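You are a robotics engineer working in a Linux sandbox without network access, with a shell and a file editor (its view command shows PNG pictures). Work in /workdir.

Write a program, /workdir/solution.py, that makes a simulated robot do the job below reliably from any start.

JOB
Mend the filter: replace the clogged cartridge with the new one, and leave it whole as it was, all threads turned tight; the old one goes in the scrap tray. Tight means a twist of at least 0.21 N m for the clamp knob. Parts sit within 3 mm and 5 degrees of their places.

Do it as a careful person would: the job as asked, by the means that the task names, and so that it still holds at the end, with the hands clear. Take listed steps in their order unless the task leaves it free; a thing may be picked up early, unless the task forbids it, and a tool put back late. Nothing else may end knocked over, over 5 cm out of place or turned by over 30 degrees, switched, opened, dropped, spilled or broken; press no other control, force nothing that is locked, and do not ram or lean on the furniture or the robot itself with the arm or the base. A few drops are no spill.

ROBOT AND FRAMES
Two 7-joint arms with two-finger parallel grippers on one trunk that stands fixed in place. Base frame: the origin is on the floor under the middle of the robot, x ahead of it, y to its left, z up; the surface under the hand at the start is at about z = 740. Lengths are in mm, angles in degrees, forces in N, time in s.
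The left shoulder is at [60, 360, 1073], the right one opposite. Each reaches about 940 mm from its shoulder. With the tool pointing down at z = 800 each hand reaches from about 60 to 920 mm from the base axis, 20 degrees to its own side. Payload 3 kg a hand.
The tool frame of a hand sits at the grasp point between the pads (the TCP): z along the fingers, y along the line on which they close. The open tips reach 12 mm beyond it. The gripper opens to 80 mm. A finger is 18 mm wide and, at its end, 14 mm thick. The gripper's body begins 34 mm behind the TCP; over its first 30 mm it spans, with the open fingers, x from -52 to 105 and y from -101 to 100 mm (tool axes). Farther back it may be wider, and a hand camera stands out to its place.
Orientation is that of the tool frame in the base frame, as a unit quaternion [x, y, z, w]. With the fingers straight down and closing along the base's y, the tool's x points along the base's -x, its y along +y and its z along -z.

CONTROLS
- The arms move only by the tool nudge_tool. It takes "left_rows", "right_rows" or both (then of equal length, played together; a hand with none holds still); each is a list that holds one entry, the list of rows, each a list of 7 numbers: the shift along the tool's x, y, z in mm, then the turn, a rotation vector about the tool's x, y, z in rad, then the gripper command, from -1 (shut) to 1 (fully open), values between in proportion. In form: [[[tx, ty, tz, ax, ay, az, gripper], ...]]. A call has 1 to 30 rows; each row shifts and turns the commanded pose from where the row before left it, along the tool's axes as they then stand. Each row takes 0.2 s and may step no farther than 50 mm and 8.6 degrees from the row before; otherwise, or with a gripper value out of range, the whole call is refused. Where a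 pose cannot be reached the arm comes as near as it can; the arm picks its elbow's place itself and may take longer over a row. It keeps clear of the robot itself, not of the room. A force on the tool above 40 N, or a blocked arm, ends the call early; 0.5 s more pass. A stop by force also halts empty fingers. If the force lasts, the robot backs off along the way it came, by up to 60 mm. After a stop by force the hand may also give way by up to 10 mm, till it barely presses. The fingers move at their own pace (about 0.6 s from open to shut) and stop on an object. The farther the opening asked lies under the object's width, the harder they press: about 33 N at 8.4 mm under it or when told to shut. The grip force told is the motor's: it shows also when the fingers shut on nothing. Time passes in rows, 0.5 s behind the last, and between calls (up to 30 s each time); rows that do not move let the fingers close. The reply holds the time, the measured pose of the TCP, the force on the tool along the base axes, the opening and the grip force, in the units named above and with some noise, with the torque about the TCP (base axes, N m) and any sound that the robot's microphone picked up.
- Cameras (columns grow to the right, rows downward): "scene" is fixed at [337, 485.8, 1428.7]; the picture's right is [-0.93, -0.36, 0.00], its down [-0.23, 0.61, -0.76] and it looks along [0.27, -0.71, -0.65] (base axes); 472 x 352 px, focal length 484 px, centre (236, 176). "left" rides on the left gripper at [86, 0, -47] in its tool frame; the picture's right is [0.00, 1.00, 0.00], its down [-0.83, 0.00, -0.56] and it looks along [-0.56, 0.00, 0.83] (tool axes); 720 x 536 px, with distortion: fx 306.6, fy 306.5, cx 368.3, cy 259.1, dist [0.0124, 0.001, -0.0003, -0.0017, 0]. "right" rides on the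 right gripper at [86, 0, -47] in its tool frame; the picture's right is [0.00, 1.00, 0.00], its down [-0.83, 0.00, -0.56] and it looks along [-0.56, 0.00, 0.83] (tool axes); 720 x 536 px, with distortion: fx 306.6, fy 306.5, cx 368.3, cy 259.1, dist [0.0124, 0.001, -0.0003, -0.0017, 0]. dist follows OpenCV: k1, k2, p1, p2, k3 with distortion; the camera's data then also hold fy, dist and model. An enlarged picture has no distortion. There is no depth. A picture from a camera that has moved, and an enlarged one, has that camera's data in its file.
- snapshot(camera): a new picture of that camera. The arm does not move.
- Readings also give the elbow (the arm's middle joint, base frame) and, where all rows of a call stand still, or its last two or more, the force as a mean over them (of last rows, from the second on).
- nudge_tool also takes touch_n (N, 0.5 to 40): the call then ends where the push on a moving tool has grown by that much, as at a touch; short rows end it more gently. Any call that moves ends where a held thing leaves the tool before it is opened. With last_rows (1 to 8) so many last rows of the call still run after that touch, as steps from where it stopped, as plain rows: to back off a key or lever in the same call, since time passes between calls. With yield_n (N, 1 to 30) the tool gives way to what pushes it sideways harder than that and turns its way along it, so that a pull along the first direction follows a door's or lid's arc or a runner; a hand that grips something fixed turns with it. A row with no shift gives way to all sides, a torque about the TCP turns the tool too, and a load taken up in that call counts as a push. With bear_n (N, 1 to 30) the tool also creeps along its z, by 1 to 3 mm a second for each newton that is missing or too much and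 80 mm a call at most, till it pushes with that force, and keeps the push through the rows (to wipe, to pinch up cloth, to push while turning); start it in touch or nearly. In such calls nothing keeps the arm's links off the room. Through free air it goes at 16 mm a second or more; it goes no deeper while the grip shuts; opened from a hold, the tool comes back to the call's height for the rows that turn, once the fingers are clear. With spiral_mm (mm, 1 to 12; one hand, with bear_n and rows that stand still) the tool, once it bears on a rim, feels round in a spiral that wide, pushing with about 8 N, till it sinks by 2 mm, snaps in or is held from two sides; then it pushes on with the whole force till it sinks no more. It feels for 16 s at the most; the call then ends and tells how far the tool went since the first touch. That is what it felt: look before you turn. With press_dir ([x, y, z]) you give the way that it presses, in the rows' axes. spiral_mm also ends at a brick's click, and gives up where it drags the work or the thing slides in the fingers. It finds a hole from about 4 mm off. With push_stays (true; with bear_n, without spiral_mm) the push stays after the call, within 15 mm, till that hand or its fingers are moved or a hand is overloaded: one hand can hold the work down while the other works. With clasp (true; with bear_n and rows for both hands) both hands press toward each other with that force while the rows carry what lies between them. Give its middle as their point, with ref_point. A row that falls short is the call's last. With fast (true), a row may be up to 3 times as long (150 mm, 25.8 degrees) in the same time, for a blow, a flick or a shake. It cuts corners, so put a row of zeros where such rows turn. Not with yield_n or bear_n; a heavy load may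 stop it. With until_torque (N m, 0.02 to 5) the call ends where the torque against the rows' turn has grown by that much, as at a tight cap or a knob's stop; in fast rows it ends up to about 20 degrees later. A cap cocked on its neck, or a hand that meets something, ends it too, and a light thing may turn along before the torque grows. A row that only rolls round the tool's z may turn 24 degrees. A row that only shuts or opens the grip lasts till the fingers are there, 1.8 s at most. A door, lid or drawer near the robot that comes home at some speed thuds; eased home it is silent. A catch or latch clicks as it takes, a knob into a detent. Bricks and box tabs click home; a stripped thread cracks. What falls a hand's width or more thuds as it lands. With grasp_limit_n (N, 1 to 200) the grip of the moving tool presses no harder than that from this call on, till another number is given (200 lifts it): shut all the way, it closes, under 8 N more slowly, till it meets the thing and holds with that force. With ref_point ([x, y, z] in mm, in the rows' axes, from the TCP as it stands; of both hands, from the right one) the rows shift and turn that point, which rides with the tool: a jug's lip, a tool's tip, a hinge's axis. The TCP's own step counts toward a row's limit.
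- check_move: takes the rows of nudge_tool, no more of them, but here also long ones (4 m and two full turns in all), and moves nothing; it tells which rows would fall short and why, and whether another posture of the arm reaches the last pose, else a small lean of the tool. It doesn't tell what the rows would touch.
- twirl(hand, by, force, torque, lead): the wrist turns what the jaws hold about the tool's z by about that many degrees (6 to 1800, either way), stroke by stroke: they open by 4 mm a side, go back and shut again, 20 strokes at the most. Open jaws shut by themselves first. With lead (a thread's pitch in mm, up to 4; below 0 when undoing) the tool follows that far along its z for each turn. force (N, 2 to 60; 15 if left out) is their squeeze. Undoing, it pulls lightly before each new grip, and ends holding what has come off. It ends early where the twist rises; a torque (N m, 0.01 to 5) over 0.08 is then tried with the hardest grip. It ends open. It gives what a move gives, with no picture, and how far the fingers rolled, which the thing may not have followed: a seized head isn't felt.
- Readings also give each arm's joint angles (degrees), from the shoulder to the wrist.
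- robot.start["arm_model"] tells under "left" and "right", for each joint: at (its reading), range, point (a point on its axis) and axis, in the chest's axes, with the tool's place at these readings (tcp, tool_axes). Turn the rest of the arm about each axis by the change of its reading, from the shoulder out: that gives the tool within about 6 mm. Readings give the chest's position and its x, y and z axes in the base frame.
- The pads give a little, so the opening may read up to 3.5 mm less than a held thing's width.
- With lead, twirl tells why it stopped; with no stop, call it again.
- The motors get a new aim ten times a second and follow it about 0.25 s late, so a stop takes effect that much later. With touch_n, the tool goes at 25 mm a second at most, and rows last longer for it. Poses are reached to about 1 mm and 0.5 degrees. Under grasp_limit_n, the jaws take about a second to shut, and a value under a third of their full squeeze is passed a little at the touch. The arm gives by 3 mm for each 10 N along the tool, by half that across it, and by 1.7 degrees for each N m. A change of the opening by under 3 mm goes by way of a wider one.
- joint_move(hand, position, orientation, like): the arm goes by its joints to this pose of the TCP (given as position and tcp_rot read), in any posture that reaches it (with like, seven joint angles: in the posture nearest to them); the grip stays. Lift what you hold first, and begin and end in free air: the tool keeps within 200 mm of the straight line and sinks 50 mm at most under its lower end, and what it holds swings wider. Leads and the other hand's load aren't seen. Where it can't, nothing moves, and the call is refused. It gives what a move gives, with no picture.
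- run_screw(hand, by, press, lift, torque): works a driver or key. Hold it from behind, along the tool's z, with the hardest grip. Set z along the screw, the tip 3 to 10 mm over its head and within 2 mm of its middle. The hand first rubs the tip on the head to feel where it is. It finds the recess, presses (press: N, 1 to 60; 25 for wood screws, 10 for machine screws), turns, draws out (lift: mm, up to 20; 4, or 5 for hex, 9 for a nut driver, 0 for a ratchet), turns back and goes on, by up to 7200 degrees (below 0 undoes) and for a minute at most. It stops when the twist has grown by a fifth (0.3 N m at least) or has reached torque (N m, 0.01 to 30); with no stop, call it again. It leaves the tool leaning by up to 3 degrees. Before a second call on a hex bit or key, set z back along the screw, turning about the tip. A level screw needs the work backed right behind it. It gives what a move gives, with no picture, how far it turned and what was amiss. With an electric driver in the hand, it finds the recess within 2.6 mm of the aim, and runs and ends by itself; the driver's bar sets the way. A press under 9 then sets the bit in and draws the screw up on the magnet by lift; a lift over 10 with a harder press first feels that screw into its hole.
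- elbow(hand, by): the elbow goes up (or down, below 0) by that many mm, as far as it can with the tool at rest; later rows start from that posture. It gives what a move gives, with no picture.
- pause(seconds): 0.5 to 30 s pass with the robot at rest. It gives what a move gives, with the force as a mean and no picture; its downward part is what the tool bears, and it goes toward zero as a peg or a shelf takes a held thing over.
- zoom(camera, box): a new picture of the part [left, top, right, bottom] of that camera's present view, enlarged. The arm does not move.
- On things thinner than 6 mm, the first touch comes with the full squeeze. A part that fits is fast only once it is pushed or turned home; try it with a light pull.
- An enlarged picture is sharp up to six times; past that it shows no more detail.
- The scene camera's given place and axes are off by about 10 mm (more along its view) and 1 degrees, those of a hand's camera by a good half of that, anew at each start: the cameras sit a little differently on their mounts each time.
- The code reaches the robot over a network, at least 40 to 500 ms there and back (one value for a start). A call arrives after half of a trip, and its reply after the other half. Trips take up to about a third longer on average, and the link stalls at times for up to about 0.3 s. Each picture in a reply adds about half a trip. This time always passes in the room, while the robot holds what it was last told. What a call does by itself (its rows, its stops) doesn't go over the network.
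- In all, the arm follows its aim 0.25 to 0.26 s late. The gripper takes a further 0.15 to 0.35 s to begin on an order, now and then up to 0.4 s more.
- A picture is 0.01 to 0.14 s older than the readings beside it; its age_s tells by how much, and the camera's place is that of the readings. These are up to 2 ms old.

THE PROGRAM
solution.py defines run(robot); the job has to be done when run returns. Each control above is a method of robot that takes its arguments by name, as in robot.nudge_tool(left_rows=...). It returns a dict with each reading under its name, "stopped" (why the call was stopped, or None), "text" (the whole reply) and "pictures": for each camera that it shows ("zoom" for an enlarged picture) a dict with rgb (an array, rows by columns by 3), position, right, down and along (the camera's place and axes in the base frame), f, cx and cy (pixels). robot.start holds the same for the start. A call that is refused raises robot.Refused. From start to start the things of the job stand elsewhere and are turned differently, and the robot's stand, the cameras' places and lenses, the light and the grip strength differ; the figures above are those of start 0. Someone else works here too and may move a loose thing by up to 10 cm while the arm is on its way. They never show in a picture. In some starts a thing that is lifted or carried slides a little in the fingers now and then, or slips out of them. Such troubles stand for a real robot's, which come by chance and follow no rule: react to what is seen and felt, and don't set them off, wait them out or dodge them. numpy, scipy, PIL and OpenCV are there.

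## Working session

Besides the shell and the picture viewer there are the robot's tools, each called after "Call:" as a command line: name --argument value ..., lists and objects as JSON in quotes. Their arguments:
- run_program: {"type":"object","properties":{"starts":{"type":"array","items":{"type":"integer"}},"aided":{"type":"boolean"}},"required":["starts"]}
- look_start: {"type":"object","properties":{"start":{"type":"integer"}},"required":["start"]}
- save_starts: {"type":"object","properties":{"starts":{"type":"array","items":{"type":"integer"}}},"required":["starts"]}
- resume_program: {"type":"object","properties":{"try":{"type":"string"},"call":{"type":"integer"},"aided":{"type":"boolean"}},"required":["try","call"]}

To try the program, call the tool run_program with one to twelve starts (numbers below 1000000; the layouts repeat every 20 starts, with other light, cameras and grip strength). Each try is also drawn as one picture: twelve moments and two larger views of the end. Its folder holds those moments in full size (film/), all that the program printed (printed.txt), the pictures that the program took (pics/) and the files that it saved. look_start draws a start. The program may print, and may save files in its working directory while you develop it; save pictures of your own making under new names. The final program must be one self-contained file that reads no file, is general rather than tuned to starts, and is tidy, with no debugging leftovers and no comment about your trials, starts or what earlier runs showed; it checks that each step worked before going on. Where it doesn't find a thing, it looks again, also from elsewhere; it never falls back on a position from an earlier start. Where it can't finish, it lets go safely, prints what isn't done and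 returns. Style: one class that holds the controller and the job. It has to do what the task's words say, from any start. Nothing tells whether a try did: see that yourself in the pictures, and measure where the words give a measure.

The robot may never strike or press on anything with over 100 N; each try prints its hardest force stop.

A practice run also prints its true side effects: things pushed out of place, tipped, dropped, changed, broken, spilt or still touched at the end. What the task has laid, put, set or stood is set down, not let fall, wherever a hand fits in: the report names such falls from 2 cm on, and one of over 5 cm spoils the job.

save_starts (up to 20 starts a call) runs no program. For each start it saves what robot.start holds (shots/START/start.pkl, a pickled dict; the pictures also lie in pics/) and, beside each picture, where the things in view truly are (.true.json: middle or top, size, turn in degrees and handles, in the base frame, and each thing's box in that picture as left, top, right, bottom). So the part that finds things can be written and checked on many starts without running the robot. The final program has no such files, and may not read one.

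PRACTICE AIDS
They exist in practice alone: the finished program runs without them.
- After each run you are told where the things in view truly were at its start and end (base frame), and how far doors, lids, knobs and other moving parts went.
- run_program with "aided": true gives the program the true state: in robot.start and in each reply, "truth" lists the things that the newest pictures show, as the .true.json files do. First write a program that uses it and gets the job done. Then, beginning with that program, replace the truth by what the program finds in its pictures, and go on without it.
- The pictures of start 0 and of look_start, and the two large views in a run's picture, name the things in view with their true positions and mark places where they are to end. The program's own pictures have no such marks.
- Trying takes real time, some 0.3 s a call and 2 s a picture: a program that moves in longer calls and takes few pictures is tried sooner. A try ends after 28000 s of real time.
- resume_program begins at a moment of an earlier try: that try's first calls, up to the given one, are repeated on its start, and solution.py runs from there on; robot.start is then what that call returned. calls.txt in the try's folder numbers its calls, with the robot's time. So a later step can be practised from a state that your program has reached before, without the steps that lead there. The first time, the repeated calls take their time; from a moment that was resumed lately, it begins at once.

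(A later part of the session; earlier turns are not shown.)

Call:
run_program --starts '[300,301,302,303,305,308,309,312,313,314,317,319]' --aided true

```text
start 300: the program ran to its end; ended at 915 s after 384 calls; force stops 0; side effects: none; picture: runs/026_start300/film.png
truly, at the start (base frame, mm): filter base middle [636.0, -99.0, 817.0], turned -97.0 degrees; new cartridge middle [590.0, 100.0, 770.0], turned 17.0 degrees; filter hood middle [636.0, -99.0, 839.0], turned -97.0 degrees; clamp knob middle [636.0, -99.0, 897.0], turned -97.0 degrees; scrap top [565.0, -255.0, 744.0], turned -90.0 degrees; dropping funnel middle [552.0, -500.0, 846.0], turned -90.0 degrees; yellow thermometer middle [630.0, -500.0, 861.0], turned -90.0 degrees; bulb condenser middle [716.0, -500.0, 850.0], turned -90.0 degrees; scrap tray middle [565.0, -255.0, 754.0], turned -90.0 degrees; leaflet middle [840.0, -16.0, 873.0], turned -88.0 degrees; glassware holder middle [630.0, -500.0, 782.0], turned -90.0 degrees
truly, at the end (base frame, mm): filter base middle [633.0, -100.0, 817.0], turned -98.0 degrees; filter hood middle [633.0, -101.0, 839.0], turned -98.0 degrees; clamp knob middle [633.0, -100.0, 897.0], turned 110.0 degrees; clogged cartridge middle [567.0, -255.0, 774.0], turned -95.0 degrees; scrap top [565.0, -255.0, 744.0], turned -90.0 degrees; dropping funnel middle [552.0, -500.0, 846.0], turned -90.0 degrees; yellow thermometer middle [630.0, -500.0, 861.0], turned -90.0 degrees; hose plug middle [355.0, 465.0, 747.0], turned -180.0 degrees; hose plug middle [400.0, 500.0, 747.0], turned -180.0 degrees; hose plug middle [445.0, 545.0, 747.0], turned -180.0 degrees; bulb condenser middle [716.0, -500.0, 850.0], turned -90.0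 degrees
mishap: remove knob 120 drop knob
mishap: mount hood 260 drop hood
The filter is mended.

start 301: the program ran to its end; ended at 878 s after 381 calls; force stops 0; side effects: none; picture: runs/026_start301/film.png
truly, at the start (base frame, mm): filter base middle [556.0, 2.0, 817.0], turned -141.0 degrees; new cartridge middle [651.0, 118.0, 770.0], turned 84.0 degrees; filter hood middle [556.0, 2.0, 839.0], turned -141.0 degrees; clamp knob middle [556.0, 2.0, 897.0], turned -141.0 degrees; scrap top [565.0, -205.0, 744.0], turned -90.0 degrees; yellow thermometer middle [630.0, -450.0, 861.0], turned -90.0 degrees; dropping funnel middle [552.0, -450.0, 846.0], turned -90.0 degrees; leaflet middle [868.0, 137.0, 873.0], turned -91.0 degrees; bulb condenser middle [716.0, -450.0, 850.0], turned -90.0 degrees; scrap tray middle [565.0, -205.0, 754.0], turned -90.0 degrees; glassware holder middle [630.0, -450.0, 782.0], turned -90.0 degrees
truly, at the end (base frame, mm): filter base middle [559.0, 4.0, 817.0], turned -138.0 degrees; filter hood middle [560.0, 3.0, 839.0], turned -143.0 degrees; clamp knob middle [559.0, 4.0, 897.0], turned 104.0 degrees; clogged cartridge middle [555.0, -209.0, 774.0], turned -166.0 degrees; scrap top [554.0, -210.0, 744.0], turned -92.0 degrees; dropping funnel middle [552.0, -450.0, 846.0], turned -90.0 degrees; yellow thermometer middle [630.0, -450.0, 861.0], turned -90.0 degrees; bulb condenser middle [716.0, -450.0, 850.0], turned -90.0 degrees; hose plug middle [355.0, 515.0, 747.0], turned -180.0 degrees; hose plug middle [400.0, 550.0, 747.0], turned -180.0 degrees; hose plug middle [445.0, 595.0, 747.0], turned -180.0 degrees
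mishap: remove hood 109 drop hood
mishap: remove hood 128 drop hood
mishap: remove hood 147 drop hood
The filter is mended.

start 302: the program ran to its end; ended at 1091 s after 423 calls; force stops 0; side effects: none; picture: runs/026_start302/film.png
truly, at the start (base frame, mm): filter base middle [584.0, 180.0, 817.0], turned -110.0 degrees; new cartridge middle [609.0, 36.0, 770.0], turned -79.0 degrees; filter hood middle [584.0, 180.0, 839.0], turned -110.0 degrees; clamp knob middle [584.0, 180.0, 897.0], turned -110.0 degrees; scrap top [565.0, -155.0, 744.0], turned -90.0 degrees; scrap tray middle [565.0, -155.0, 754.0], turned -90.0 degrees; dropping funnel middle [552.0, -400.0, 846.0], turned -90.0 degrees; yellow thermometer middle [630.0, -400.0, 861.0], turned -90.0 degrees; leaflet middle [787.0, -53.0, 873.0], turned -83.0 degrees
truly, at the end (base frame, mm): filter base middle [585.0, 177.0, 817.0], turned -111.0 degrees; filter hood middle [586.0, 177.0, 839.0], turned -99.0 degrees; clamp knob middle [585.0, 177.0, 897.0], turned -6.0 degrees; clogged cartridge middle [565.0, -154.0, 774.0], turned -149.0 degrees; scrap top [565.0, -155.0, 744.0], turned -90.0 degrees; dropping funnel middle [552.0, -400.0, 846.0], turned -90.0 degrees; yellow thermometer middle [630.0, -400.0, 861.0], turned -90.0 degrees; bulb condenser middle [716.0, -400.0, 850.0], turned -90.0 degrees; glassware holder middle [630.0, -400.0, 782.0], turned -90.0 degrees
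mishap: remove knob 99 drop knob
mishap: remove hood 126 drop hood
mishap: remove hood 147 drop hood
mishap: mount knob 271 the knob isn't where it was
The filter is mended.

start 303: the program ran to its end; ended at 1894 s after 767 calls; force stops 0; side effects: none; picture: runs/026_start303/film.png
truly, at the start (base frame, mm): filter base middle [609.0, 15.0, 817.0], turned -82.0 degrees; new cartridge middle [654.0, 275.0, 770.0], turned 87.0 degrees; filter hood middle [609.0, 15.0, 839.0], turned -82.0 degrees; clamp knob middle [609.0, 15.0, 897.0], turned -82.0 degrees; scrap top [515.0, -155.0, 744.0], turned -90.0 degrees; yellow thermometer middle [580.0, -400.0, 861.0], turned -90.0 degrees; bulb condenser middle [666.0, -400.0, 850.0], turned -90.0 degrees; dropping funnel middle [502.0, -400.0, 846.0], turned -90.0 degrees; scrap tray middle [515.0, -155.0, 754.0], turned -90.0 degrees; glassware holder middle [580.0, -400.0, 782.0], turned -90.0 degrees
truly, at the end (base frame, mm): filter base middle [610.0, 15.0, 817.0], turned 178.0 degrees; filter hood middle [609.0, 15.0, 839.0], turned -158.0 degrees; clamp knob middle [610.0, 15.0, 897.0], turned 110.0 degrees; clogged cartridge middle [514.0, -155.0, 774.0], turned 153.0 degrees; scrap top [515.0, -155.0, 744.0], turned -90.0 degrees; dropping funnel middle [502.0, -400.0, 846.0], turned -90.0 degrees; yellow thermometer middle [580.0, -400.0, 861.0], turned -90.0 degrees; bulb condenser middle [666.0, -400.0, 850.0], turned -90.0 degrees; glassware holder middle [580.0, -400.0, 782.0], turned -90.0 degrees
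mishap: remove knob 87 the knob is stuck
mishap: remove knob 199 the knob doesn't come off its thread
mishap: remove knob 308 the knob is stuck
mishap: remove plate 450 drop plate
mishap: mount new 497 drop new
mishap: mount new 521 drop new
mishap: mount new 603 the left hand can't reach
The filter is mended.

start 305: the program ran to its end; ended at 750 s after 346 calls; force stops 0; side effects: mf old was dropped, not set down; picture: runs/026_start305/film.png
truly, at the start (base frame, mm): filter base middle [484.0, -108.0, 817.0], turned -55.0 degrees; new cartridge middle [618.0, -106.0, 770.0], turned 74.0 degrees; filter hood middle [484.0, -108.0, 839.0], turned -55.0 degrees; clamp knob middle [484.0, -108.0, 897.0], turned -55.0 degrees; scrap top [515.0, -255.0, 744.0], turned -90.0 degrees; dropping funnel middle [502.0, -500.0, 846.0], turned -90.0 degrees; yellow thermometer middle [580.0, -500.0, 861.0], turned -90.0 degrees; bulb condenser middle [666.0, -500.0, 850.0], turned -90.0 degrees; scrap tray middle [515.0, -255.0, 754.0], turned -90.0 degrees; glassware holder middle [580.0, -500.0, 782.0], turned -90.0 degrees; leaflet middle [831.0, -107.0, 873.0], turned -91.0 degrees
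truly, at the end (base frame, mm): filter base middle [487.0, -110.0, 817.0], turned -57.0 degrees; filter hood middle [487.0, -111.0, 839.0], turned -57.0 degrees; clamp knob middle [487.0, -110.0, 897.0], turned 43.0 degrees; clogged cartridge middle [513.0, -256.0, 774.0], turned -56.0 degrees; scrap top [515.0, -255.0, 744.0], turned -90.0 degrees; dropping funnel middle [502.0, -500.0, 846.0], turned -90.0 degrees; yellow thermometer middle [580.0, -500.0, 861.0], turned -90.0 degrees; bulb condenser middle [666.0, -500.0, 850.0], turned -90.0 degrees; scrap tray middle [515.0, -255.0, 754.0], turned -90.0 degrees; glassware holder middle [580.0, -500.0, 782.0], turned -90.0 degrees
mishap: remove knob 97 drop knob
mishap: scrap 161 drop old
mishap: mount new 187 drop new
The filter is mended.

start 308: the program ran to its end; ended at 710 s after 319 calls; force stops 0; side effects: none; picture: runs/026_start308/film.png
truly, at the start (base frame, mm): filter base middle [612.0, 286.0, 817.0], turned -111.0 degrees; new cartridge middle [524.0, 57.0, 770.0], turned 74.0 degrees; filter hood middle [612.0, 286.0, 839.0], turned -111.0 degrees; clamp knob middle [612.0, 286.0, 897.0], turned -111.0 degrees; scrap top [565.0, -155.0, 744.0], turned -90.0 degrees; hose plug middle [355.0, 565.0, 747.0], turned -180.0 degrees; hose plug middle [400.0, 600.0, 747.0], turned -180.0 degrees; scrap tray middle [565.0, -155.0, 754.0], turned -90.0 degrees; hose plug middle [445.0, 645.0, 747.0], turned -180.0 degrees; yellow thermometer middle [630.0, -400.0, 861.0], turned -90.0 degrees; dropping funnel middle [552.0, -400.0, 846.0], turned -90.0 degrees
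truly, at the end (base frame, mm): filter base middle [609.0, 289.0, 817.0], turned -108.0 degrees; filter hood middle [609.0, 290.0, 839.0], turned -108.0 degrees; clamp knob middle [609.0, 289.0, 897.0], turned 54.0 degrees; clogged cartridge middle [566.0, -154.0, 774.0], turned -101.0 degrees; scrap top [565.0, -155.0, 744.0], turned -90.0 degrees; dropping funnel middle [552.0, -400.0, 846.0], turned -90.0 degrees; yellow thermometer middle [630.0, -400.0, 861.0], turned -90.0 degrees; bulb condenser middle [716.0, -400.0, 850.0], turned -90.0 degrees
mishap: remove knob 102 drop knob
The filter is mended.

start 309: the program ran to its end; ended at 1666 s after 689 calls; force stops 0; side effects: none; picture: runs/026_start309/film.png
truly, at the start (base frame, mm): filter base middle [623.0, -96.0, 817.0], turned -57.0 degrees; new cartridge middle [460.0, -3.0, 770.0], turned 66.0 degrees; filter hood middle [623.0, -96.0, 839.0], turned -57.0 degrees; clamp knob middle [623.0, -96.0, 897.0], turned -57.0 degrees; scrap top [515.0, -255.0, 744.0], turned -90.0 degrees; yellow thermometer middle [580.0, -500.0, 861.0], turned -90.0 degrees; dropping funnel middle [502.0, -500.0, 846.0], turned -90.0 degrees; bulb condenser middle [666.0, -500.0, 850.0], turned -90.0 degrees; scrap tray middle [515.0, -255.0, 754.0], turned -90.0 degrees; glassware holder middle [580.0, -500.0, 782.0], turned -90.0 degrees; leaflet middle [804.0, -12.0, 873.0], turned -88.0 degrees
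truly, at the end (base frame, mm): filter base middle [624.0, -96.0, 817.0], turned -58.0 degrees; filter hood middle [624.0, -96.0, 839.0], turned -58.0 degrees; clamp knob middle [560.0, 4.0, 754.0], turned 47.0 degrees; clogged cartridge middle [517.0, -255.0, 774.0], turned -56.0 degrees; scrap top [515.0, -255.0, 744.0], turned -90.0 degrees; leaflet middle [804.0, -12.0, 873.0], turned -88.0 degrees; scrap tray middle [515.0, -255.0, 754.0], turned -90.0 degrees; dropping funnel middle [502.0, -500.0, 846.0], turned -90.0 degrees; yellow thermometer middle [580.0, -500.0, 861.0], turned -90.0 degrees; bulb condenser middle [666.0, -500.0, 850.0], turned -90.0 degrees; glassware holder middle [580.0, -500.0, 782.0], turned -90.0 degrees
mishap: remove knob 95 drop knob
mishap: remove plate 139 drop plate
mishap: mount plate 207 the right hand was stopped: stopped in row 4 (right hand): the held th
mishap: mount plate 276 the right hand can't reach
mishap: mount plate 324 drop plate
mishap: mount knob 424 the left hand can't reach
mishap: mount knob 454 the left hand can't reach
mishap: mount knob 484 the left hand can't reach
mishap: mount knob 515 the left hand can't reach
mishap: mount knob 546 the left hand can't reach
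mishap: mount knob 577 the left hand can't reach
mishap: mount knob 608 the left hand can't reach
mishap: mount knob 633 the knob isn't between the fingers
mishap: mount knob 651 the left hand can't reach
mishap: mount knob 682 the left hand can't reach
Gave up: the left hand can't reach. Not done: putting back the knob, tightening the knob.

start 312: the program ran to its end; ended at 864 s after 304 calls; force stops 0; side effects: none; picture: runs/026_start312/film.png
truly, at the start (base frame, mm): filter base middle [537.0, 73.0, 817.0], turned -38.0 degrees; new cartridge middle [639.0, 130.0, 770.0], turned -91.0 degrees; filter hood middle [537.0, 73.0, 839.0], turned -38.0 degrees; clamp knob middle [537.0, 73.0, 897.0], turned -38.0 degrees; scrap top [515.0, -105.0, 744.0], turned -90.0 degrees; yellow thermometer middle [580.0, -350.0, 861.0], turned -90.0 degrees; dropping funnel middle [502.0, -350.0, 846.0], turned -90.0 degrees; bulb condenser middle [666.0, -350.0, 850.0], turned -90.0 degrees; scrap tray middle [515.0, -105.0, 754.0], turned -90.0 degrees
truly, at the end (base frame, mm): filter base middle [536.0, 73.0, 817.0], turned -39.0 degrees; new cartridge middle [651.0, -118.0, 761.0], turned 3.0 degrees; pressure plate middle [537.0, 73.0, 866.0], turned -39.0 degrees; filter hood middle [537.0, 73.0, 839.0], turned -39.0 degrees; clamp knob middle [528.0, 94.0, 897.0], turned -127.0 degrees; scrap top [515.0, -105.0, 744.0], turned -90.0 degrees; scrap tray middle [515.0, -105.0, 754.0], turned -90.0 degrees; leaflet middle [805.0, 111.0, 873.0], turned -89.0 degrees; yellow thermometer middle [580.0, -350.0, 861.0], turned -90.0 degrees; dropping funnel middle [502.0, -350.0, 846.0], turned -90.0 degrees; bulb condenser middle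 [666.0, -350.0, 850.0], turned -90.0 degrees
mishap: remove knob 35 drop new
mishap: remove knob 120 drop knob
mishap: remove knob 137 the knob isn't where it was
mishap: remove knob 182 the knob isn't where it was
mishap: remove hood 230 something is in the right hand's way
mishap: remove hood 238 something is in the right hand's way
mishap: remove hood 246 something is in the right hand's way
mishap: remove hood 254 something is in the right hand's way
mishap: remove hood 262 something is in the right hand's way
mishap: remove hood 270 something is in the right hand's way
mishap: remove hood 278 something is in the right hand's way
mishap: remove hood 286 something is in the right hand's way
mishap: remove hood 294 something is in the right hand's way
mishap: remove hood 302 something is in the right hand's way
Gave up: something is in the right hand's way. Not done: taking off the hood, taking off the plate, scrapping the clogged cartridge, fitting the new cartridge, putting back the plate, putting back the hood, putting back the knob, tightening the knob.

start 313: the program ran to its end; ended at 785 s after 344 calls; force stops 0; side effects: mf hood was dropped, not set down; mf plate was dropped, not set down; picture: runs/026_start313/film.png
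truly, at the start (base frame, mm): filter base middle [554.0, -66.0, 817.0], turned -143.0 degrees; new cartridge middle [590.0, 99.0, 770.0], turned 171.0 degrees; filter hood middle [554.0, -66.0, 839.0], turned -143.0 degrees; clamp knob middle [554.0, -66.0, 897.0], turned -143.0 degrees; scrap top [515.0, -205.0, 744.0], turned -90.0 degrees; yellow thermometer middle [580.0, -450.0, 861.0], turned -90.0 degrees; dropping funnel middle [502.0, -450.0, 846.0], turned -90.0 degrees; bulb condenser middle [666.0, -450.0, 850.0], turned -90.0 degrees; leaflet middle [744.0, -35.0, 873.0], turned -94.0 degrees; glassware holder middle [580.0, -450.0, 782.0], turned -90.0 degrees; scrap tray middle [515.0, -205.0, 754.0], turned -90.0 degrees
truly, at the end (base frame, mm): filter base middle [553.0, -64.0, 817.0], turned -144.0 degrees; filter hood middle [553.0, -64.0, 839.0], turned -144.0 degrees; clamp knob middle [553.0, -64.0, 897.0], turned 108.0 degrees; clogged cartridge middle [513.0, -205.0, 774.0], turned -140.0 degrees; scrap top [515.0, -205.0, 744.0], turned -90.0 degrees; dropping funnel middle [502.0, -450.0, 846.0], turned -90.0 degrees; yellow thermometer middle [580.0, -450.0, 861.0], turned -90.0 degrees; bulb condenser middle [666.0, -450.0, 850.0], turned -90.0 degrees; glassware holder middle [580.0, -450.0, 782.0], turned -90.0 degrees; hose plug middle [305.0, 515.0, 747.0], turned -180.0 degrees; hose plug middle [350.0, 550.0, 747.0], turned -180.0 degrees
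mishap: remove hood 133 drop hood
mishap: remove plate 162 drop plate
mishap: mount hood 246 drop hood
The filter is mended.

start 314: the program ran to its end; ended at 1063 s after 477 calls; force stops 0; side effects: none; picture: runs/026_start314/film.png
truly, at the start (base frame, mm): filter base middle [621.0, 43.0, 817.0], turned -144.0 degrees; new cartridge middle [630.0, 151.0, 770.0], turned 3.0 degrees; filter hood middle [621.0, 43.0, 839.0], turned -144.0 degrees; clamp knob middle [621.0, 43.0, 897.0], turned -144.0 degrees; scrap top [515.0, -105.0, 744.0], turned -90.0 degrees; dropping funnel middle [502.0, -350.0, 846.0], turned -90.0 degrees; yellow thermometer middle [580.0, -350.0, 861.0], turned -90.0 degrees; bulb condenser middle [666.0, -350.0, 850.0], turned -90.0 degrees; scrap tray middle [515.0, -105.0, 754.0], turned -90.0 degrees; glassware holder middle [580.0, -350.0, 782.0], turned -90.0 degrees; leaflet middle [808.0, 90.0, 873.0], turned -88.0 degrees
truly, at the end (base frame, mm): filter base middle [622.0, 45.0, 817.0], turned -141.0 degrees; filter hood middle [621.0, 44.0, 839.0], turned -169.0 degrees; clamp knob middle [622.0, 45.0, 897.0], turned 162.0 degrees; clogged cartridge middle [516.0, -105.0, 774.0], turned -149.0 degrees; scrap top [515.0, -105.0, 744.0], turned -90.0 degrees; dropping funnel middle [502.0, -350.0, 846.0], turned -90.0 degrees; yellow thermometer middle [580.0, -350.0, 861.0], turned -90.0 degrees; bulb condenser middle [666.0, -350.0, 850.0], turned -90.0 degrees; glassware holder middle [580.0, -350.0, 782.0], turned -90.0 degrees
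mishap: scrap 181 drop old
mishap: mount new 217 drop new
mishap: mount new 291 the new isn't between the fingers
mishap: mount new 306 drop new
The filter is mended.

start 317: the program ran to its end; ended at 1254 s after 463 calls; force stops 0; side effects: mf plate on the floor; picture: runs/026_start317/film.png
truly, at the start (base frame, mm): filter base middle [642.0, 130.0, 817.0], turned -78.0 degrees; new cartridge middle [523.0, 196.0, 770.0], turned -105.0 degrees; filter hood middle [642.0, 130.0, 839.0], turned -78.0 degrees; clamp knob middle [642.0, 130.0, 897.0], turned -78.0 degrees; scrap top [565.0, -105.0, 744.0], turned -90.0 degrees; yellow thermometer middle [630.0, -350.0, 861.0], turned -90.0 degrees; dropping funnel middle [552.0, -350.0, 846.0], turned -90.0 degrees; bulb condenser middle [716.0, -350.0, 850.0], turned -90.0 degrees; scrap tray middle [565.0, -105.0, 754.0], turned -90.0 degrees; glassware holder middle [630.0, -350.0, 782.0], turned -90.0 degrees
truly, at the end (base frame, mm): filter base middle [637.0, 135.0, 817.0], turned -80.0 degrees; new cartridge middle [532.0, 33.0, 770.0], turned 55.0 degrees; pressure plate middle [196.0, 641.0, 11.0], turned -113.0 degrees; filter hood middle [633.0, 20.0, 784.0], turned -116.0 degrees; clamp knob middle [528.0, 185.0, 754.0], turned 137.0 degrees; clogged cartridge middle [637.0, 135.0, 825.0], turned -80.0 degrees; scrap top [565.0, -105.0, 744.0], turned -90.0 degrees; leaflet middle [816.0, 125.0, 873.0], turned -88.0 degrees; dropping funnel middle [552.0, -350.0, 846.0], turned -90.0 degrees; yellow thermometer middle [630.0, -350.0, 861.0], turned -90.0 degrees; scrap tray middle [565.0, -105.0, 754.0], turned -90.0 degrees; bulb condenser middle [716.0,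 -350.0, 850.0], turned -90.0 degrees
mishap: remove knob 35 drop new
mishap: remove plate 219 drop plate
Gave up: the plate is nowhere to be seen. Not done: taking off the plate, scrapping the clogged cartridge, fitting the new cartridge, putting back the plate, putting back the hood, putting back the knob, tightening the knob.

start 319: the program ran to its end; ended at 876 s after 400 calls; force stops 0; side effects: mf base is still touched; mf old was dropped, not set down; picture: runs/026_start319/film.png
truly, at the start (base frame, mm): filter base middle [540.0, 46.0, 817.0], turned -108.0 degrees; new cartridge middle [649.0, 157.0, 770.0], turned 90.0 degrees; filter hood middle [540.0, 46.0, 839.0], turned -108.0 degrees; clamp knob middle [540.0, 46.0, 897.0], turned -108.0 degrees; scrap top [567.0, -124.0, 744.0], turned 129.0 degrees; scrap tray middle [567.0, -124.0, 754.0], turned 129.0 degrees; hose plug middle [350.0, 450.0, 747.0], turned -180.0 degrees; hose plug middle [395.0, 495.0, 747.0], turned -180.0 degrees; leaflet middle [823.0, -176.0, 873.0], turned -88.0 degrees; hose plug middle [305.0, 415.0, 747.0], turned -180.0 degrees
truly, at the end (base frame, mm): filter base middle [543.0, 39.0, 817.0], turned -107.0 degrees; filter hood middle [544.0, 39.0, 839.0], turned -76.0 degrees; clamp knob middle [543.0, 39.0, 903.0], turned 30.0 degrees; clogged cartridge middle [568.0, -126.0, 774.0], turned -102.0 degrees; scrap top [567.0, -124.0, 744.0], turned 129.0 degrees; scrap tray middle [567.0, -124.0, 754.0], turned 129.0 degrees; leaflet middle [823.0, -176.0, 873.0], turned -88.0 degrees
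mishap: remove plate 134 drop plate
mishap: scrap 162 drop old
mishap: mount new 188 drop new
mishap: tighten 360 the right hand can't reach
mishap: tighten 388 the right hand can't reach
Gave up: the right hand can't reach. Not done: tightening the knob.
```

```bash
cd /workdir; ls; ls runs | tail -30; wc -l dev/final.py; sed -n 1,400p dev/final.py
```

```text
dev
pics
runs
shots
solution.py
start0
023_start209
023_start210
023_start211
024_start202
024_start208
024_start211
025_start212
025_start213
025_start214
025_start215
025_start216
025_start217
025_start218
025_start219
025_start220
025_start222
025_start224
025_start228
026_start300
026_start301
026_start302
026_start303
026_start305
026_start308
026_start309
026_start312
026_start313
026_start314
026_start317
026_start319
1386 dev/final.py
"""Mend the oil mist filter: swap its clogged cartridge for the new one.

Knob, hood, plate and cartridge come off the filter's rod one by one and go back in the
opposite order. The filter stands loose, so one hand holds it while the other turns the knob.
Parts are found by their colours and measured by fitting their outlines to the pictures of
the hand cameras. Lengths are in mm, angles in degrees, forces in N, torques in N m.
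"""

import contextlib
import itertools

import cv2
import numpy as np
from scipy import ndimage
from scipy.optimize import least_squares
from scipy.spatial.transform import Rotation

SIDE = {"left": 1, "right": -1}
UP = np.array([0.0, 0.0, 1.0])
TABLE = 740.0
SHOULDER = np.array([60.0, 360.0, 1073.0])
REACH = 765.0                   # of a hand that points down, seen from above
ARM = 708.0                     # from the shoulder to the wrist, nearly stretched
LIMB = 400.0                    # from the elbow to the shoulder, and to the tool's axis
WRIST, CRANK = 207.0, 88.0      # the wrist lies so far behind the TCP and beside the tool's axis
CLEAR = TABLE + 185.0           # fingertips and loads pass over the filter at this height
HIGH = TABLE + 295.0            # and over everything else at this one
PITCH, STROKE = 1.0, 240.0      # of the rod's thread, and of the wrist
TIGHT = 0.38                    # well over the 0.21 asked for, as the readings are noisy
TRIES = 10                      # for each step
TRAY_HALF, TRAY_FLOOR, TRAY_RIM = 60.0, 4.0, 28.0

# Every part is round about its own z, which starts at its foot.
#   solids: (radius, from, to)         rims: sharp edges (radius, height[, depth of six lobes])
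#   seat: its foot's height on the filter, entry: the height from which it is a close fit
#   grip: the TCP's height over its foot, width: what the jaws read on it
#   lies: the tilts at which it can come to lie, holds: (height, width) of slanting grips
CARTRIDGE = dict(solids=[(20.6, 0, 60)], rims=[(20.8, 0), (20.8, 55.6), (20.9, 60), (12, 60)],
                 seat=55, entry=70, grip=67, width=40.5,
                 lies=[90], holds=[(42, 40), (30, 40), (18, 40), (54, 40), (6, 40)])
PARTS = {
    "base": dict(solids=[(44.4, 0, 6.5), (19.5, 6.5, 40), (32.8, 40, 54), (24.5, 54, 62),
                         (3, 62, 154)],
                 rims=[(44.3, 0), (44.5, 6.5), (32.6, 40), (32.8, 54), (24.6, 55), (24.5, 62),
                       (2.8, 154)],
                 seat=0, width=65, colours=["grey"]),
    "old": dict(CARTRIDGE, colours=["brown", "grey"]),
    "new": dict(CARTRIDGE, colours=["grey"]),
    "plate": dict(solids=[(21.4, 0, 3.7), (9, 3.7, 22)],
                  rims=[(21.3, 0), (21.4, 3.7), (9, 4), (9, 22), (3.5, 22)],
                  seat=115, entry=159, grip=20, width=17.5, colours=["brass"],
                  lies=[125, 180], holds=[(2, 43), (26, 17.5)]),
    "hood": dict(solids=[(29, 0, 88)], rims=[(29, 0), (29, 88), (3.6, 88)],
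                 seat=55, entry=75, grip=73, width=57, colours=["blue"],
                 lies=[90], holds=[(74, 57), (44, 57), (14, 57), (82, 57), (6, 57)]),
    "knob": dict(solids=[(9, 0, 15), (15.2, 15, 27.5)],
                 rims=[(8.8, 0), (16.4, 15.5, 1), (16.5, 26.2, 1), (14.6, 28, 1)],
                 seat=143, entry=159, grip=24, width=32.5, colours=["black"],
                 lies=[64, 90, 180], holds=[(21, 32.5)]),
}
THREAD = 6.0                    # the loose knob rests this far over its seat
SLOTS = 71.0                    # the height of the ring of slots in the hood

# Bounds on the logarithms of brightness, blue over red and green over both, less the bench's.
COLOURS = {
    "bench": ((-0.8, -0.14, -0.06), (0.45, 0.16, 0.06)),
    "grey": ((-9, -0.5, -0.09), (9, -0.1, 0.06)),
    "black": ((-9, -0.5, -0.09), (-0.15, -0.06, 0.06)),
    "blue": ((-9, 0.2, -0.15), (9, 9, 0.15)),
    "brass": ((-9, -9, 0.08), (9, -0.5, 9)),
    "brown": ((-9, -9, -0.4), (-0.3, -0.4, 0.25)),
    "red": ((-1.0, -9, -9), (9, -0.45, -0.14)),
}

# Poses (x, y, z, yaw, tilt) of the left hand; those of the right are their mirror images.
REST = (420, 400, 1150, 0, 0)
LOOKOUTS = [(480, 170, 1120, 0, 0), (560, 60, 1070, 55, 0), (500, 130, 1090, -5, -25),
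            (560, 230, 1080, -80, 15), (620, 120, 1060, -140, 0)]
HOLD_TILT = -82.0               # of the hand that holds the base
TILTS = np.arange(-50, 31, 5)   # at which a hand can work just over the bench
UPRIGHT = ((0, 0),)             # stances (added yaw, tilt) at a place: now, and maybe later

CELL = 5.0
GRID = np.stack(np.meshgrid(np.arange(200, 1000, CELL), np.arange(-700, 700, CELL), [0.0],
                            indexing="ij"), axis=-1)[:, :, 0]


class FilterMender:
    """A step that goes wrong raises RuntimeError; the hands then let go and it is tried anew."""

    def __init__(self, robot):
        self.robot = robot
        self.state = robot.start
        self.aim = {hand: self.pose(hand) for hand in SIDE}
        self.opening = {hand: 80.0 for hand in SIDE}
        self.mounting = {hand: np.zeros(6) for hand in SIDE}
        self.bench_tone = {hand: np.zeros(3) for hand in SIDE}
        self.bench = self.room = None   # maps: distance to the bench's edge, to foreign things
        self.tray = None                # its middle and axes
        self.things = {}                # name: foot and axes
        self.stack = []                 # the parts on the filter, from below
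        self.hand = "left"              # the hand at work
        self.held = None                # name, foot and axes in the tool's frame
        self.astray = set()             # things that have yet to be seen in their places
        self.helper = None              # the hand at the base and its way back
        self.failed = []                # hands and poses to which a move went wrong

    # ------------------------------------------------------------------ geometry

    @staticmethod
    def unit(vectors):
        return vectors / (np.linalg.norm(vectors, axis=-1, keepdims=True) + 1e-12)

    @staticmethod
    def apart(points, point):
        """Distances as seen from above."""
        return np.linalg.norm(points[..., :2] - point[:2], axis=-1)

    @staticmethod
    def level(bearing):
        """Level unit vectors at these bearings."""
        angle = np.radians(bearing)
        return np.stack([np.cos(angle), np.sin(angle), np.zeros_like(angle)], axis=-1)

    @staticmethod
    def bearing(vector):
        return np.degrees(np.arctan2(vector[1], vector[0]))

    @staticmethod
    def wrap(angle):
        return (angle + 180) % 360 - 180

    @staticmethod
    def turn(vector):
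        return Rotation.from_rotvec(vector, degrees=True).as_matrix()

    @staticmethod
    def frame(yaw, tilt=0.0):
        """Tool axes: the fingers lean by tilt toward the bearing yaw, away from the camera."""
        return Rotation.from_euler("ZY", [yaw, 180 - tilt], degrees=True).as_matrix()

    @staticmethod
    def angles(axes):
        return np.degrees([np.arctan2(-axes[0, 1], axes[1, 1]),
                           np.arctan2(-axes[2, 0], -axes[2, 2])])

    @staticmethod
    def from_shoulder(hand, point):
        return point[..., :3] - SHOULDER * [1, SIDE[hand], 1]

    def azimuth(self, hand, point):
        return self.bearing(self.from_shoulder(hand, point))

    def reaches(self, hand, points):
        return self.apart(self.from_shoulder(hand, points), UP) < REACH

    @staticmethod
    def other(hand):
        return "right" if hand == "left" else "left"

    @staticmethod
    def upright(axes):
        return axes[2, 2] > 0.9

    @staticmethod
    def extent(name, axes, way=-UP):
        """How far a part that is turned like this reaches from its foot, downward or that way."""
        x, y, z = way @ axes
        return max(radius * np.hypot(x, y) + height * z for radius, height, *_ in PARTS[name]["rims"])

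    @staticmethod
    def reverse(name, foot, axes):
        """The pose of a part that is turned end for end."""
        return foot + PARTS[name]["solids"][-1][2] * axes[:, 2], axes * [1, -1, -1]

    def middle_yaw(self, hand, point, tilt=0.0):
        """The yaw at which the wrist is in the middle of its range."""
        return self.azimuth(hand, point) + SIDE[hand] * (120 if tilt < -60 else -45)

    # ------------------------------------------------------------------ arms

    def call(self, name, **arguments):
        try:
            reply = getattr(self.robot, name)(**arguments)
        except self.robot.Refused as refusal:
            raise RuntimeError(f"{name} was refused: {refusal}") from refusal
        if "left_position" in reply:
            self.state = reply
        return reply

    def read(self, hand, name):
        return np.array(self.state[f"{hand}_{name}"], float)

    def pose(self, hand):
        axes = Rotation.from_quat(self.read(hand, "tcp_rot")).as_matrix()
        return self.read(hand, "position"), axes

    def play(self, hand, rows, **options):
        """Run rows of shift, turn and opening. Tell whether a touch or a twist ended them."""
        for first in range(0, len(rows), 30):
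            batch = np.array(rows[first:first + 30], float)
            self.opening[hand] = batch[-1, 6]
            batch[:, 6] = np.clip(batch[:, 6] / 40 - 1, -1, 1)
            reply = self.call("nudge_tool", **{hand + "_rows": [batch.tolist()]}, **options)
            point, axes = self.aim[hand]
            for row in batch:
                point, axes = point + axes @ row[:3], axes @ self.turn(np.degrees(row[3:6]))
            self.aim[hand] = point, axes
            stopped, short = reply["stopped"], "out of reach" in reply["text"]
            if stopped or short or "bear_n" in options:
                self.aim[hand] = self.pose(hand)
            if short:
                raise RuntimeError(f"the {hand} hand can't reach")
            if stopped and "asked" not in stopped:
                raise RuntimeError(f"the {hand} hand was stopped: {stopped}")
            if stopped:
                return True
        return False

    def waypoints(self, hand, start, end, step, turn):
        """Poses (x, y, z, yaw, tilt) from start to end that keep the wrist within its range."""
        ends = np.array([start, end], float)
        for pose in ends:
            middle = self.middle_yaw(hand, pose, pose[4])
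            pose[3] = middle + self.wrap(pose[3] - middle)
        way = ends[1] - ends[0]
        count = max(np.linalg.norm(way[:3]) / step, np.linalg.norm(way[3:]) / turn)
        return np.linspace(*ends, int(count) + 2)[1:]

    def rows(self, hand, poses):
        (point, axes), rows = self.aim[hand], []
        for pose in poses:
            turned = self.frame(*pose[3:])
            rows.append(np.r_[axes.T @ (pose[:3] - point),
                              Rotation.from_matrix(axes.T @ turned).as_rotvec(),
                              self.opening[hand]])
            point, axes = pose[:3], turned
        return rows

    def aimed(self, hand):
        return np.r_[self.aim[hand][0], self.angles(self.aim[hand][1])]

    def move(self, hand, pose, step=40.0, **options):
        """Go straight to a point or a pose. Tell whether a touch ended the move."""
        if np.linalg.norm(self.aim[hand][0] - self.pose(hand)[0]) > 7:
            self.aim[hand] = self.pose(hand)
        start = self.aimed(hand)
        poses = self.waypoints(hand, start, np.r_[pose, start[len(pose):]], step, 7.5)
        self.failed.append((hand, poses[-1]))
        touched = self.play(hand, self.rows(hand, [*poses, poses[-1], poses[-1]]), **options)
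        self.failed.pop()
        return touched

    def feel(self, hand, pose, step=5.0):
        """Move slowly where nothing ought to be in the way."""
        touched = self.move(hand, pose, step, touch_n=4)
        if touched and np.linalg.norm(self.pose(hand)[0] - pose[:3]) > 2.5:
            self.failed.append((hand, np.r_[pose, self.aimed(hand)[len(pose):]]))
            raise RuntimeError(f"something is in the {hand} hand's way")

    def failures(self, hand, pose):
        """How often a move to about this place and yaw has gone wrong."""
        return sum(hand == each and self.apart(pose, aim) < 25
                   and abs(self.wrap(pose[3] - aim[3])) < 16 for each, aim in self.failed)

    def over(self, hand, height):
        return np.r_[self.aim[hand][0][:2], height]

    def settle(self, hand, point, tolerance=0.35):
        """Correct the aim till the tool truly stands over the point."""
        for _ in range(5):
            error = point - self.pose(hand)[0]
            if np.hypot(*error[:2]) < tolerance:
                break
            self.move(hand, self.aim[hand][0] + error * [0.8, 0.8, 0.5], step=3)

    def jaws(self, hand, opening):
        self.play(hand, [np.r_[np.zeros(6), min(opening, 80)]])

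    def grip(self, hand, name, widths=None):
        self.jaws(hand, 0)
        least, most = widths or (PARTS[name]["width"] - 4, PARTS[name]["width"] + 4)
        if not least < self.read(hand, "width") < most:
            raise RuntimeError(f"the {hand} hand missed the {name}")

    def roll(self, angle, step, opening=0.0, lead=0.0):
        """Rows that turn the tool about its z, clockwise as seen from behind."""
        count = int(abs(angle) / step) + 1
        return [[0, 0, lead * angle / 360 / count, 0, 0, np.radians(angle / count), opening]] * count

    def go_high(self, hand, pose):
        """Go to one of the poses over the whole bench."""
        pose = np.array(pose) * [1, SIDE[hand], 1, SIDE[hand], 1]
        if self.aim[hand][0][2] < HIGH:
            self.move(hand, self.over(hand, HIGH + 25))
        if np.abs(self.aimed(hand) - pose).max() > 5:
            self.move(hand, pose)

    def rest(self, hand):
        """Get a hand out of the way, and its arm into the first posture if it has wound up."""
        first = np.array(self.robot.start[f"{hand}_joint angles"], float)
        try:
            self.go_high(hand, REST)
            wound_up = np.abs(self.read(hand, "joint angles") - first)[:5].max() > 80
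        except RuntimeError:
            if self.pose(hand)[0][2] < HIGH:
                raise
            wound_up = True
        if wound_up:
            self.call("joint_move", hand=hand, position=[REST[0], SIDE[hand] * REST[1], REST[2]],
                      orientation=Rotation.from_matrix(self.frame(0)).as_quat().tolist(),
                      like=first.tolist())
            self.aim[hand] = self.pose(hand)

    def work_with(self, hand):
        self.rest(self.other(hand))
        self.hand = hand

    def travel(self, point, yaw, tilt=0.0):
        """Cross to above the point, hand straight down, at a height that clears everything."""
        hand, start = self.hand, self.aimed(self.hand)
        body = self.body(self.read(hand, "width"))
        lowest = CLEAR + max(12, np.linalg.norm(self.held[1]) if self.held else 0)
        lowest += max(abs(tilt), abs(start[4])) / 3
        for height in np.arange(lowest, HIGH + 45, 20):
            risen = np.r_[start[:2], max(start[2], height), start[3:]]
            corners = [risen, [*risen[:4], 0], [*point[:2], height, yaw, 0]]
            if all(self.clearance(body, pose) > 8
                   for pose in self.waypoints(hand, *corners[1:], 30, 20)[:-1]):
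                break
        for corner in (*corners, [*point[:2], height, yaw, tilt], [*point[:2], lowest, yaw, tilt]):
            way = corner - self.aimed(hand)
            if max(*np.abs(way[:3]), *np.abs(self.wrap(way[3:]))) > 1:
                self.move(hand, corner, 20 if self.held else 40)

    # ------------------------------------------------------------------ pictures

    def snap(self, hand):
        picture = self.call("snapshot", camera=hand)["pictures"][hand]
        axes = np.c_[picture["right"], picture["down"], picture["along"]]
        # OpenCV puts the middles of pixels on whole numbers.
        lens = np.array([[picture["f"], 0, picture["cx"] - 0.5],
                         [0, picture.get("fy", picture["f"]), picture["cy"] - 0.5], [0, 0, 1]])
        return dict(hand=hand, tool=self.pose(hand), width=self.read(hand, "width"),
                    eye=np.array(picture["position"], float),
                    axes=Rotation.from_matrix(axes).as_matrix(), lens=lens,
                    dist=np.array(picture.get("dist", np.zeros(5)), float),
                    rgb=np.array(picture["rgb"], np.uint8))

    def develop(self, shot):
        """A view from the camera's true place: no distortion, and the gripper blanked out."""
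        mounting, lens, rgb = self.mounting[shot["hand"]], shot["lens"], shot["rgb"]
        view = dict(hand=shot["hand"], lens=lens, eye=shot["eye"] + shot["axes"] @ mounting[:3],
                    axes=shot["axes"] @ self.turn(mounting[3:]))
        pieces = [[(x, y, -33) for x in (-22, 22) for y in (-101, 101)]]
        for side, corners in itertools.product((-1, 1), (
                [(0, 13), (16, 13), (0, -11), (24, -11)],
                [(5, -11), (24, -11), (18, -34), (46, -34)])):
            pieces.append([(x, side * (shot["width"] / 2 + out), z)
                           for x in (-10.5, 10.5) for out, z in corners])
        gripper = np.zeros(rgb.shape[:2], np.uint8)
        for piece in pieces:
            pixels = self.project(view, shot["tool"][0] + piece @ shot["tool"][1].T)
            cv2.fillConvexPoly(gripper, cv2.convexHull(pixels.astype(np.int32)), 1)
        red, green, blue = cv2.split(np.log(np.float32(cv2.medianBlur(rgb, 5)) + 8))
        images = dict(rgb=cv2.GaussianBlur(np.float32(rgb), (0, 0), 0.7),
                      tone=cv2.merge([(red + green + blue) / 3, blue - red,
                                      green - (red + blue) / 2]))
        maps = cv2.initUndistortRectifyMap(lens, shot["dist"], None, lens, rgb.shape[1::-1],
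                                           cv2.CV_32FC1)
        for key, image in images.items():
            view[key] = cv2.remap(image, *maps, cv2.INTER_LINEAR, borderValue=(np.nan,) * 3)
            view[key][gripper > 0] = np.nan
        return view

    def look(self, hand):
        """Take a view; what the hand holds is measured in it."""
        view = self.develop(self.snap(hand))
        if self.held and hand == self.hand:
            self.measure_load(view)
        return view

    @staticmethod
    def project(view, points):
        seen = (points - view["eye"]) @ view["axes"]
        flat = seen[..., :2] / np.maximum(seen[..., 2:], 1e-3)
        return flat * view["lens"].diagonal()[:2] + view["lens"][:2, 2]

    @staticmethod
    def sample(image, pixels):
        """The image's values at these places; NaN outside it."""
        flat = np.clip(pixels.reshape(-1, 2), -9, 9999).astype(np.float32)
        block = np.pad(flat, ((0, 1000 - len(flat) % 1000), (0, 0))).reshape(-1, 1000, 2)
        values = cv2.remap(image, block, None, cv2.INTER_LINEAR, borderValue=(np.nan,) * 3)
        return values.reshape(-1, 3)[:len(flat)].reshape(*pixels.shape[:-1], 3)

    def votes(self, views, points, colours):
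        """For each point: in how many views it has one of the colours, and in how many it shows."""
        hits, shown = np.zeros((2, *points.shape[:-1]))
        for view in views:
```

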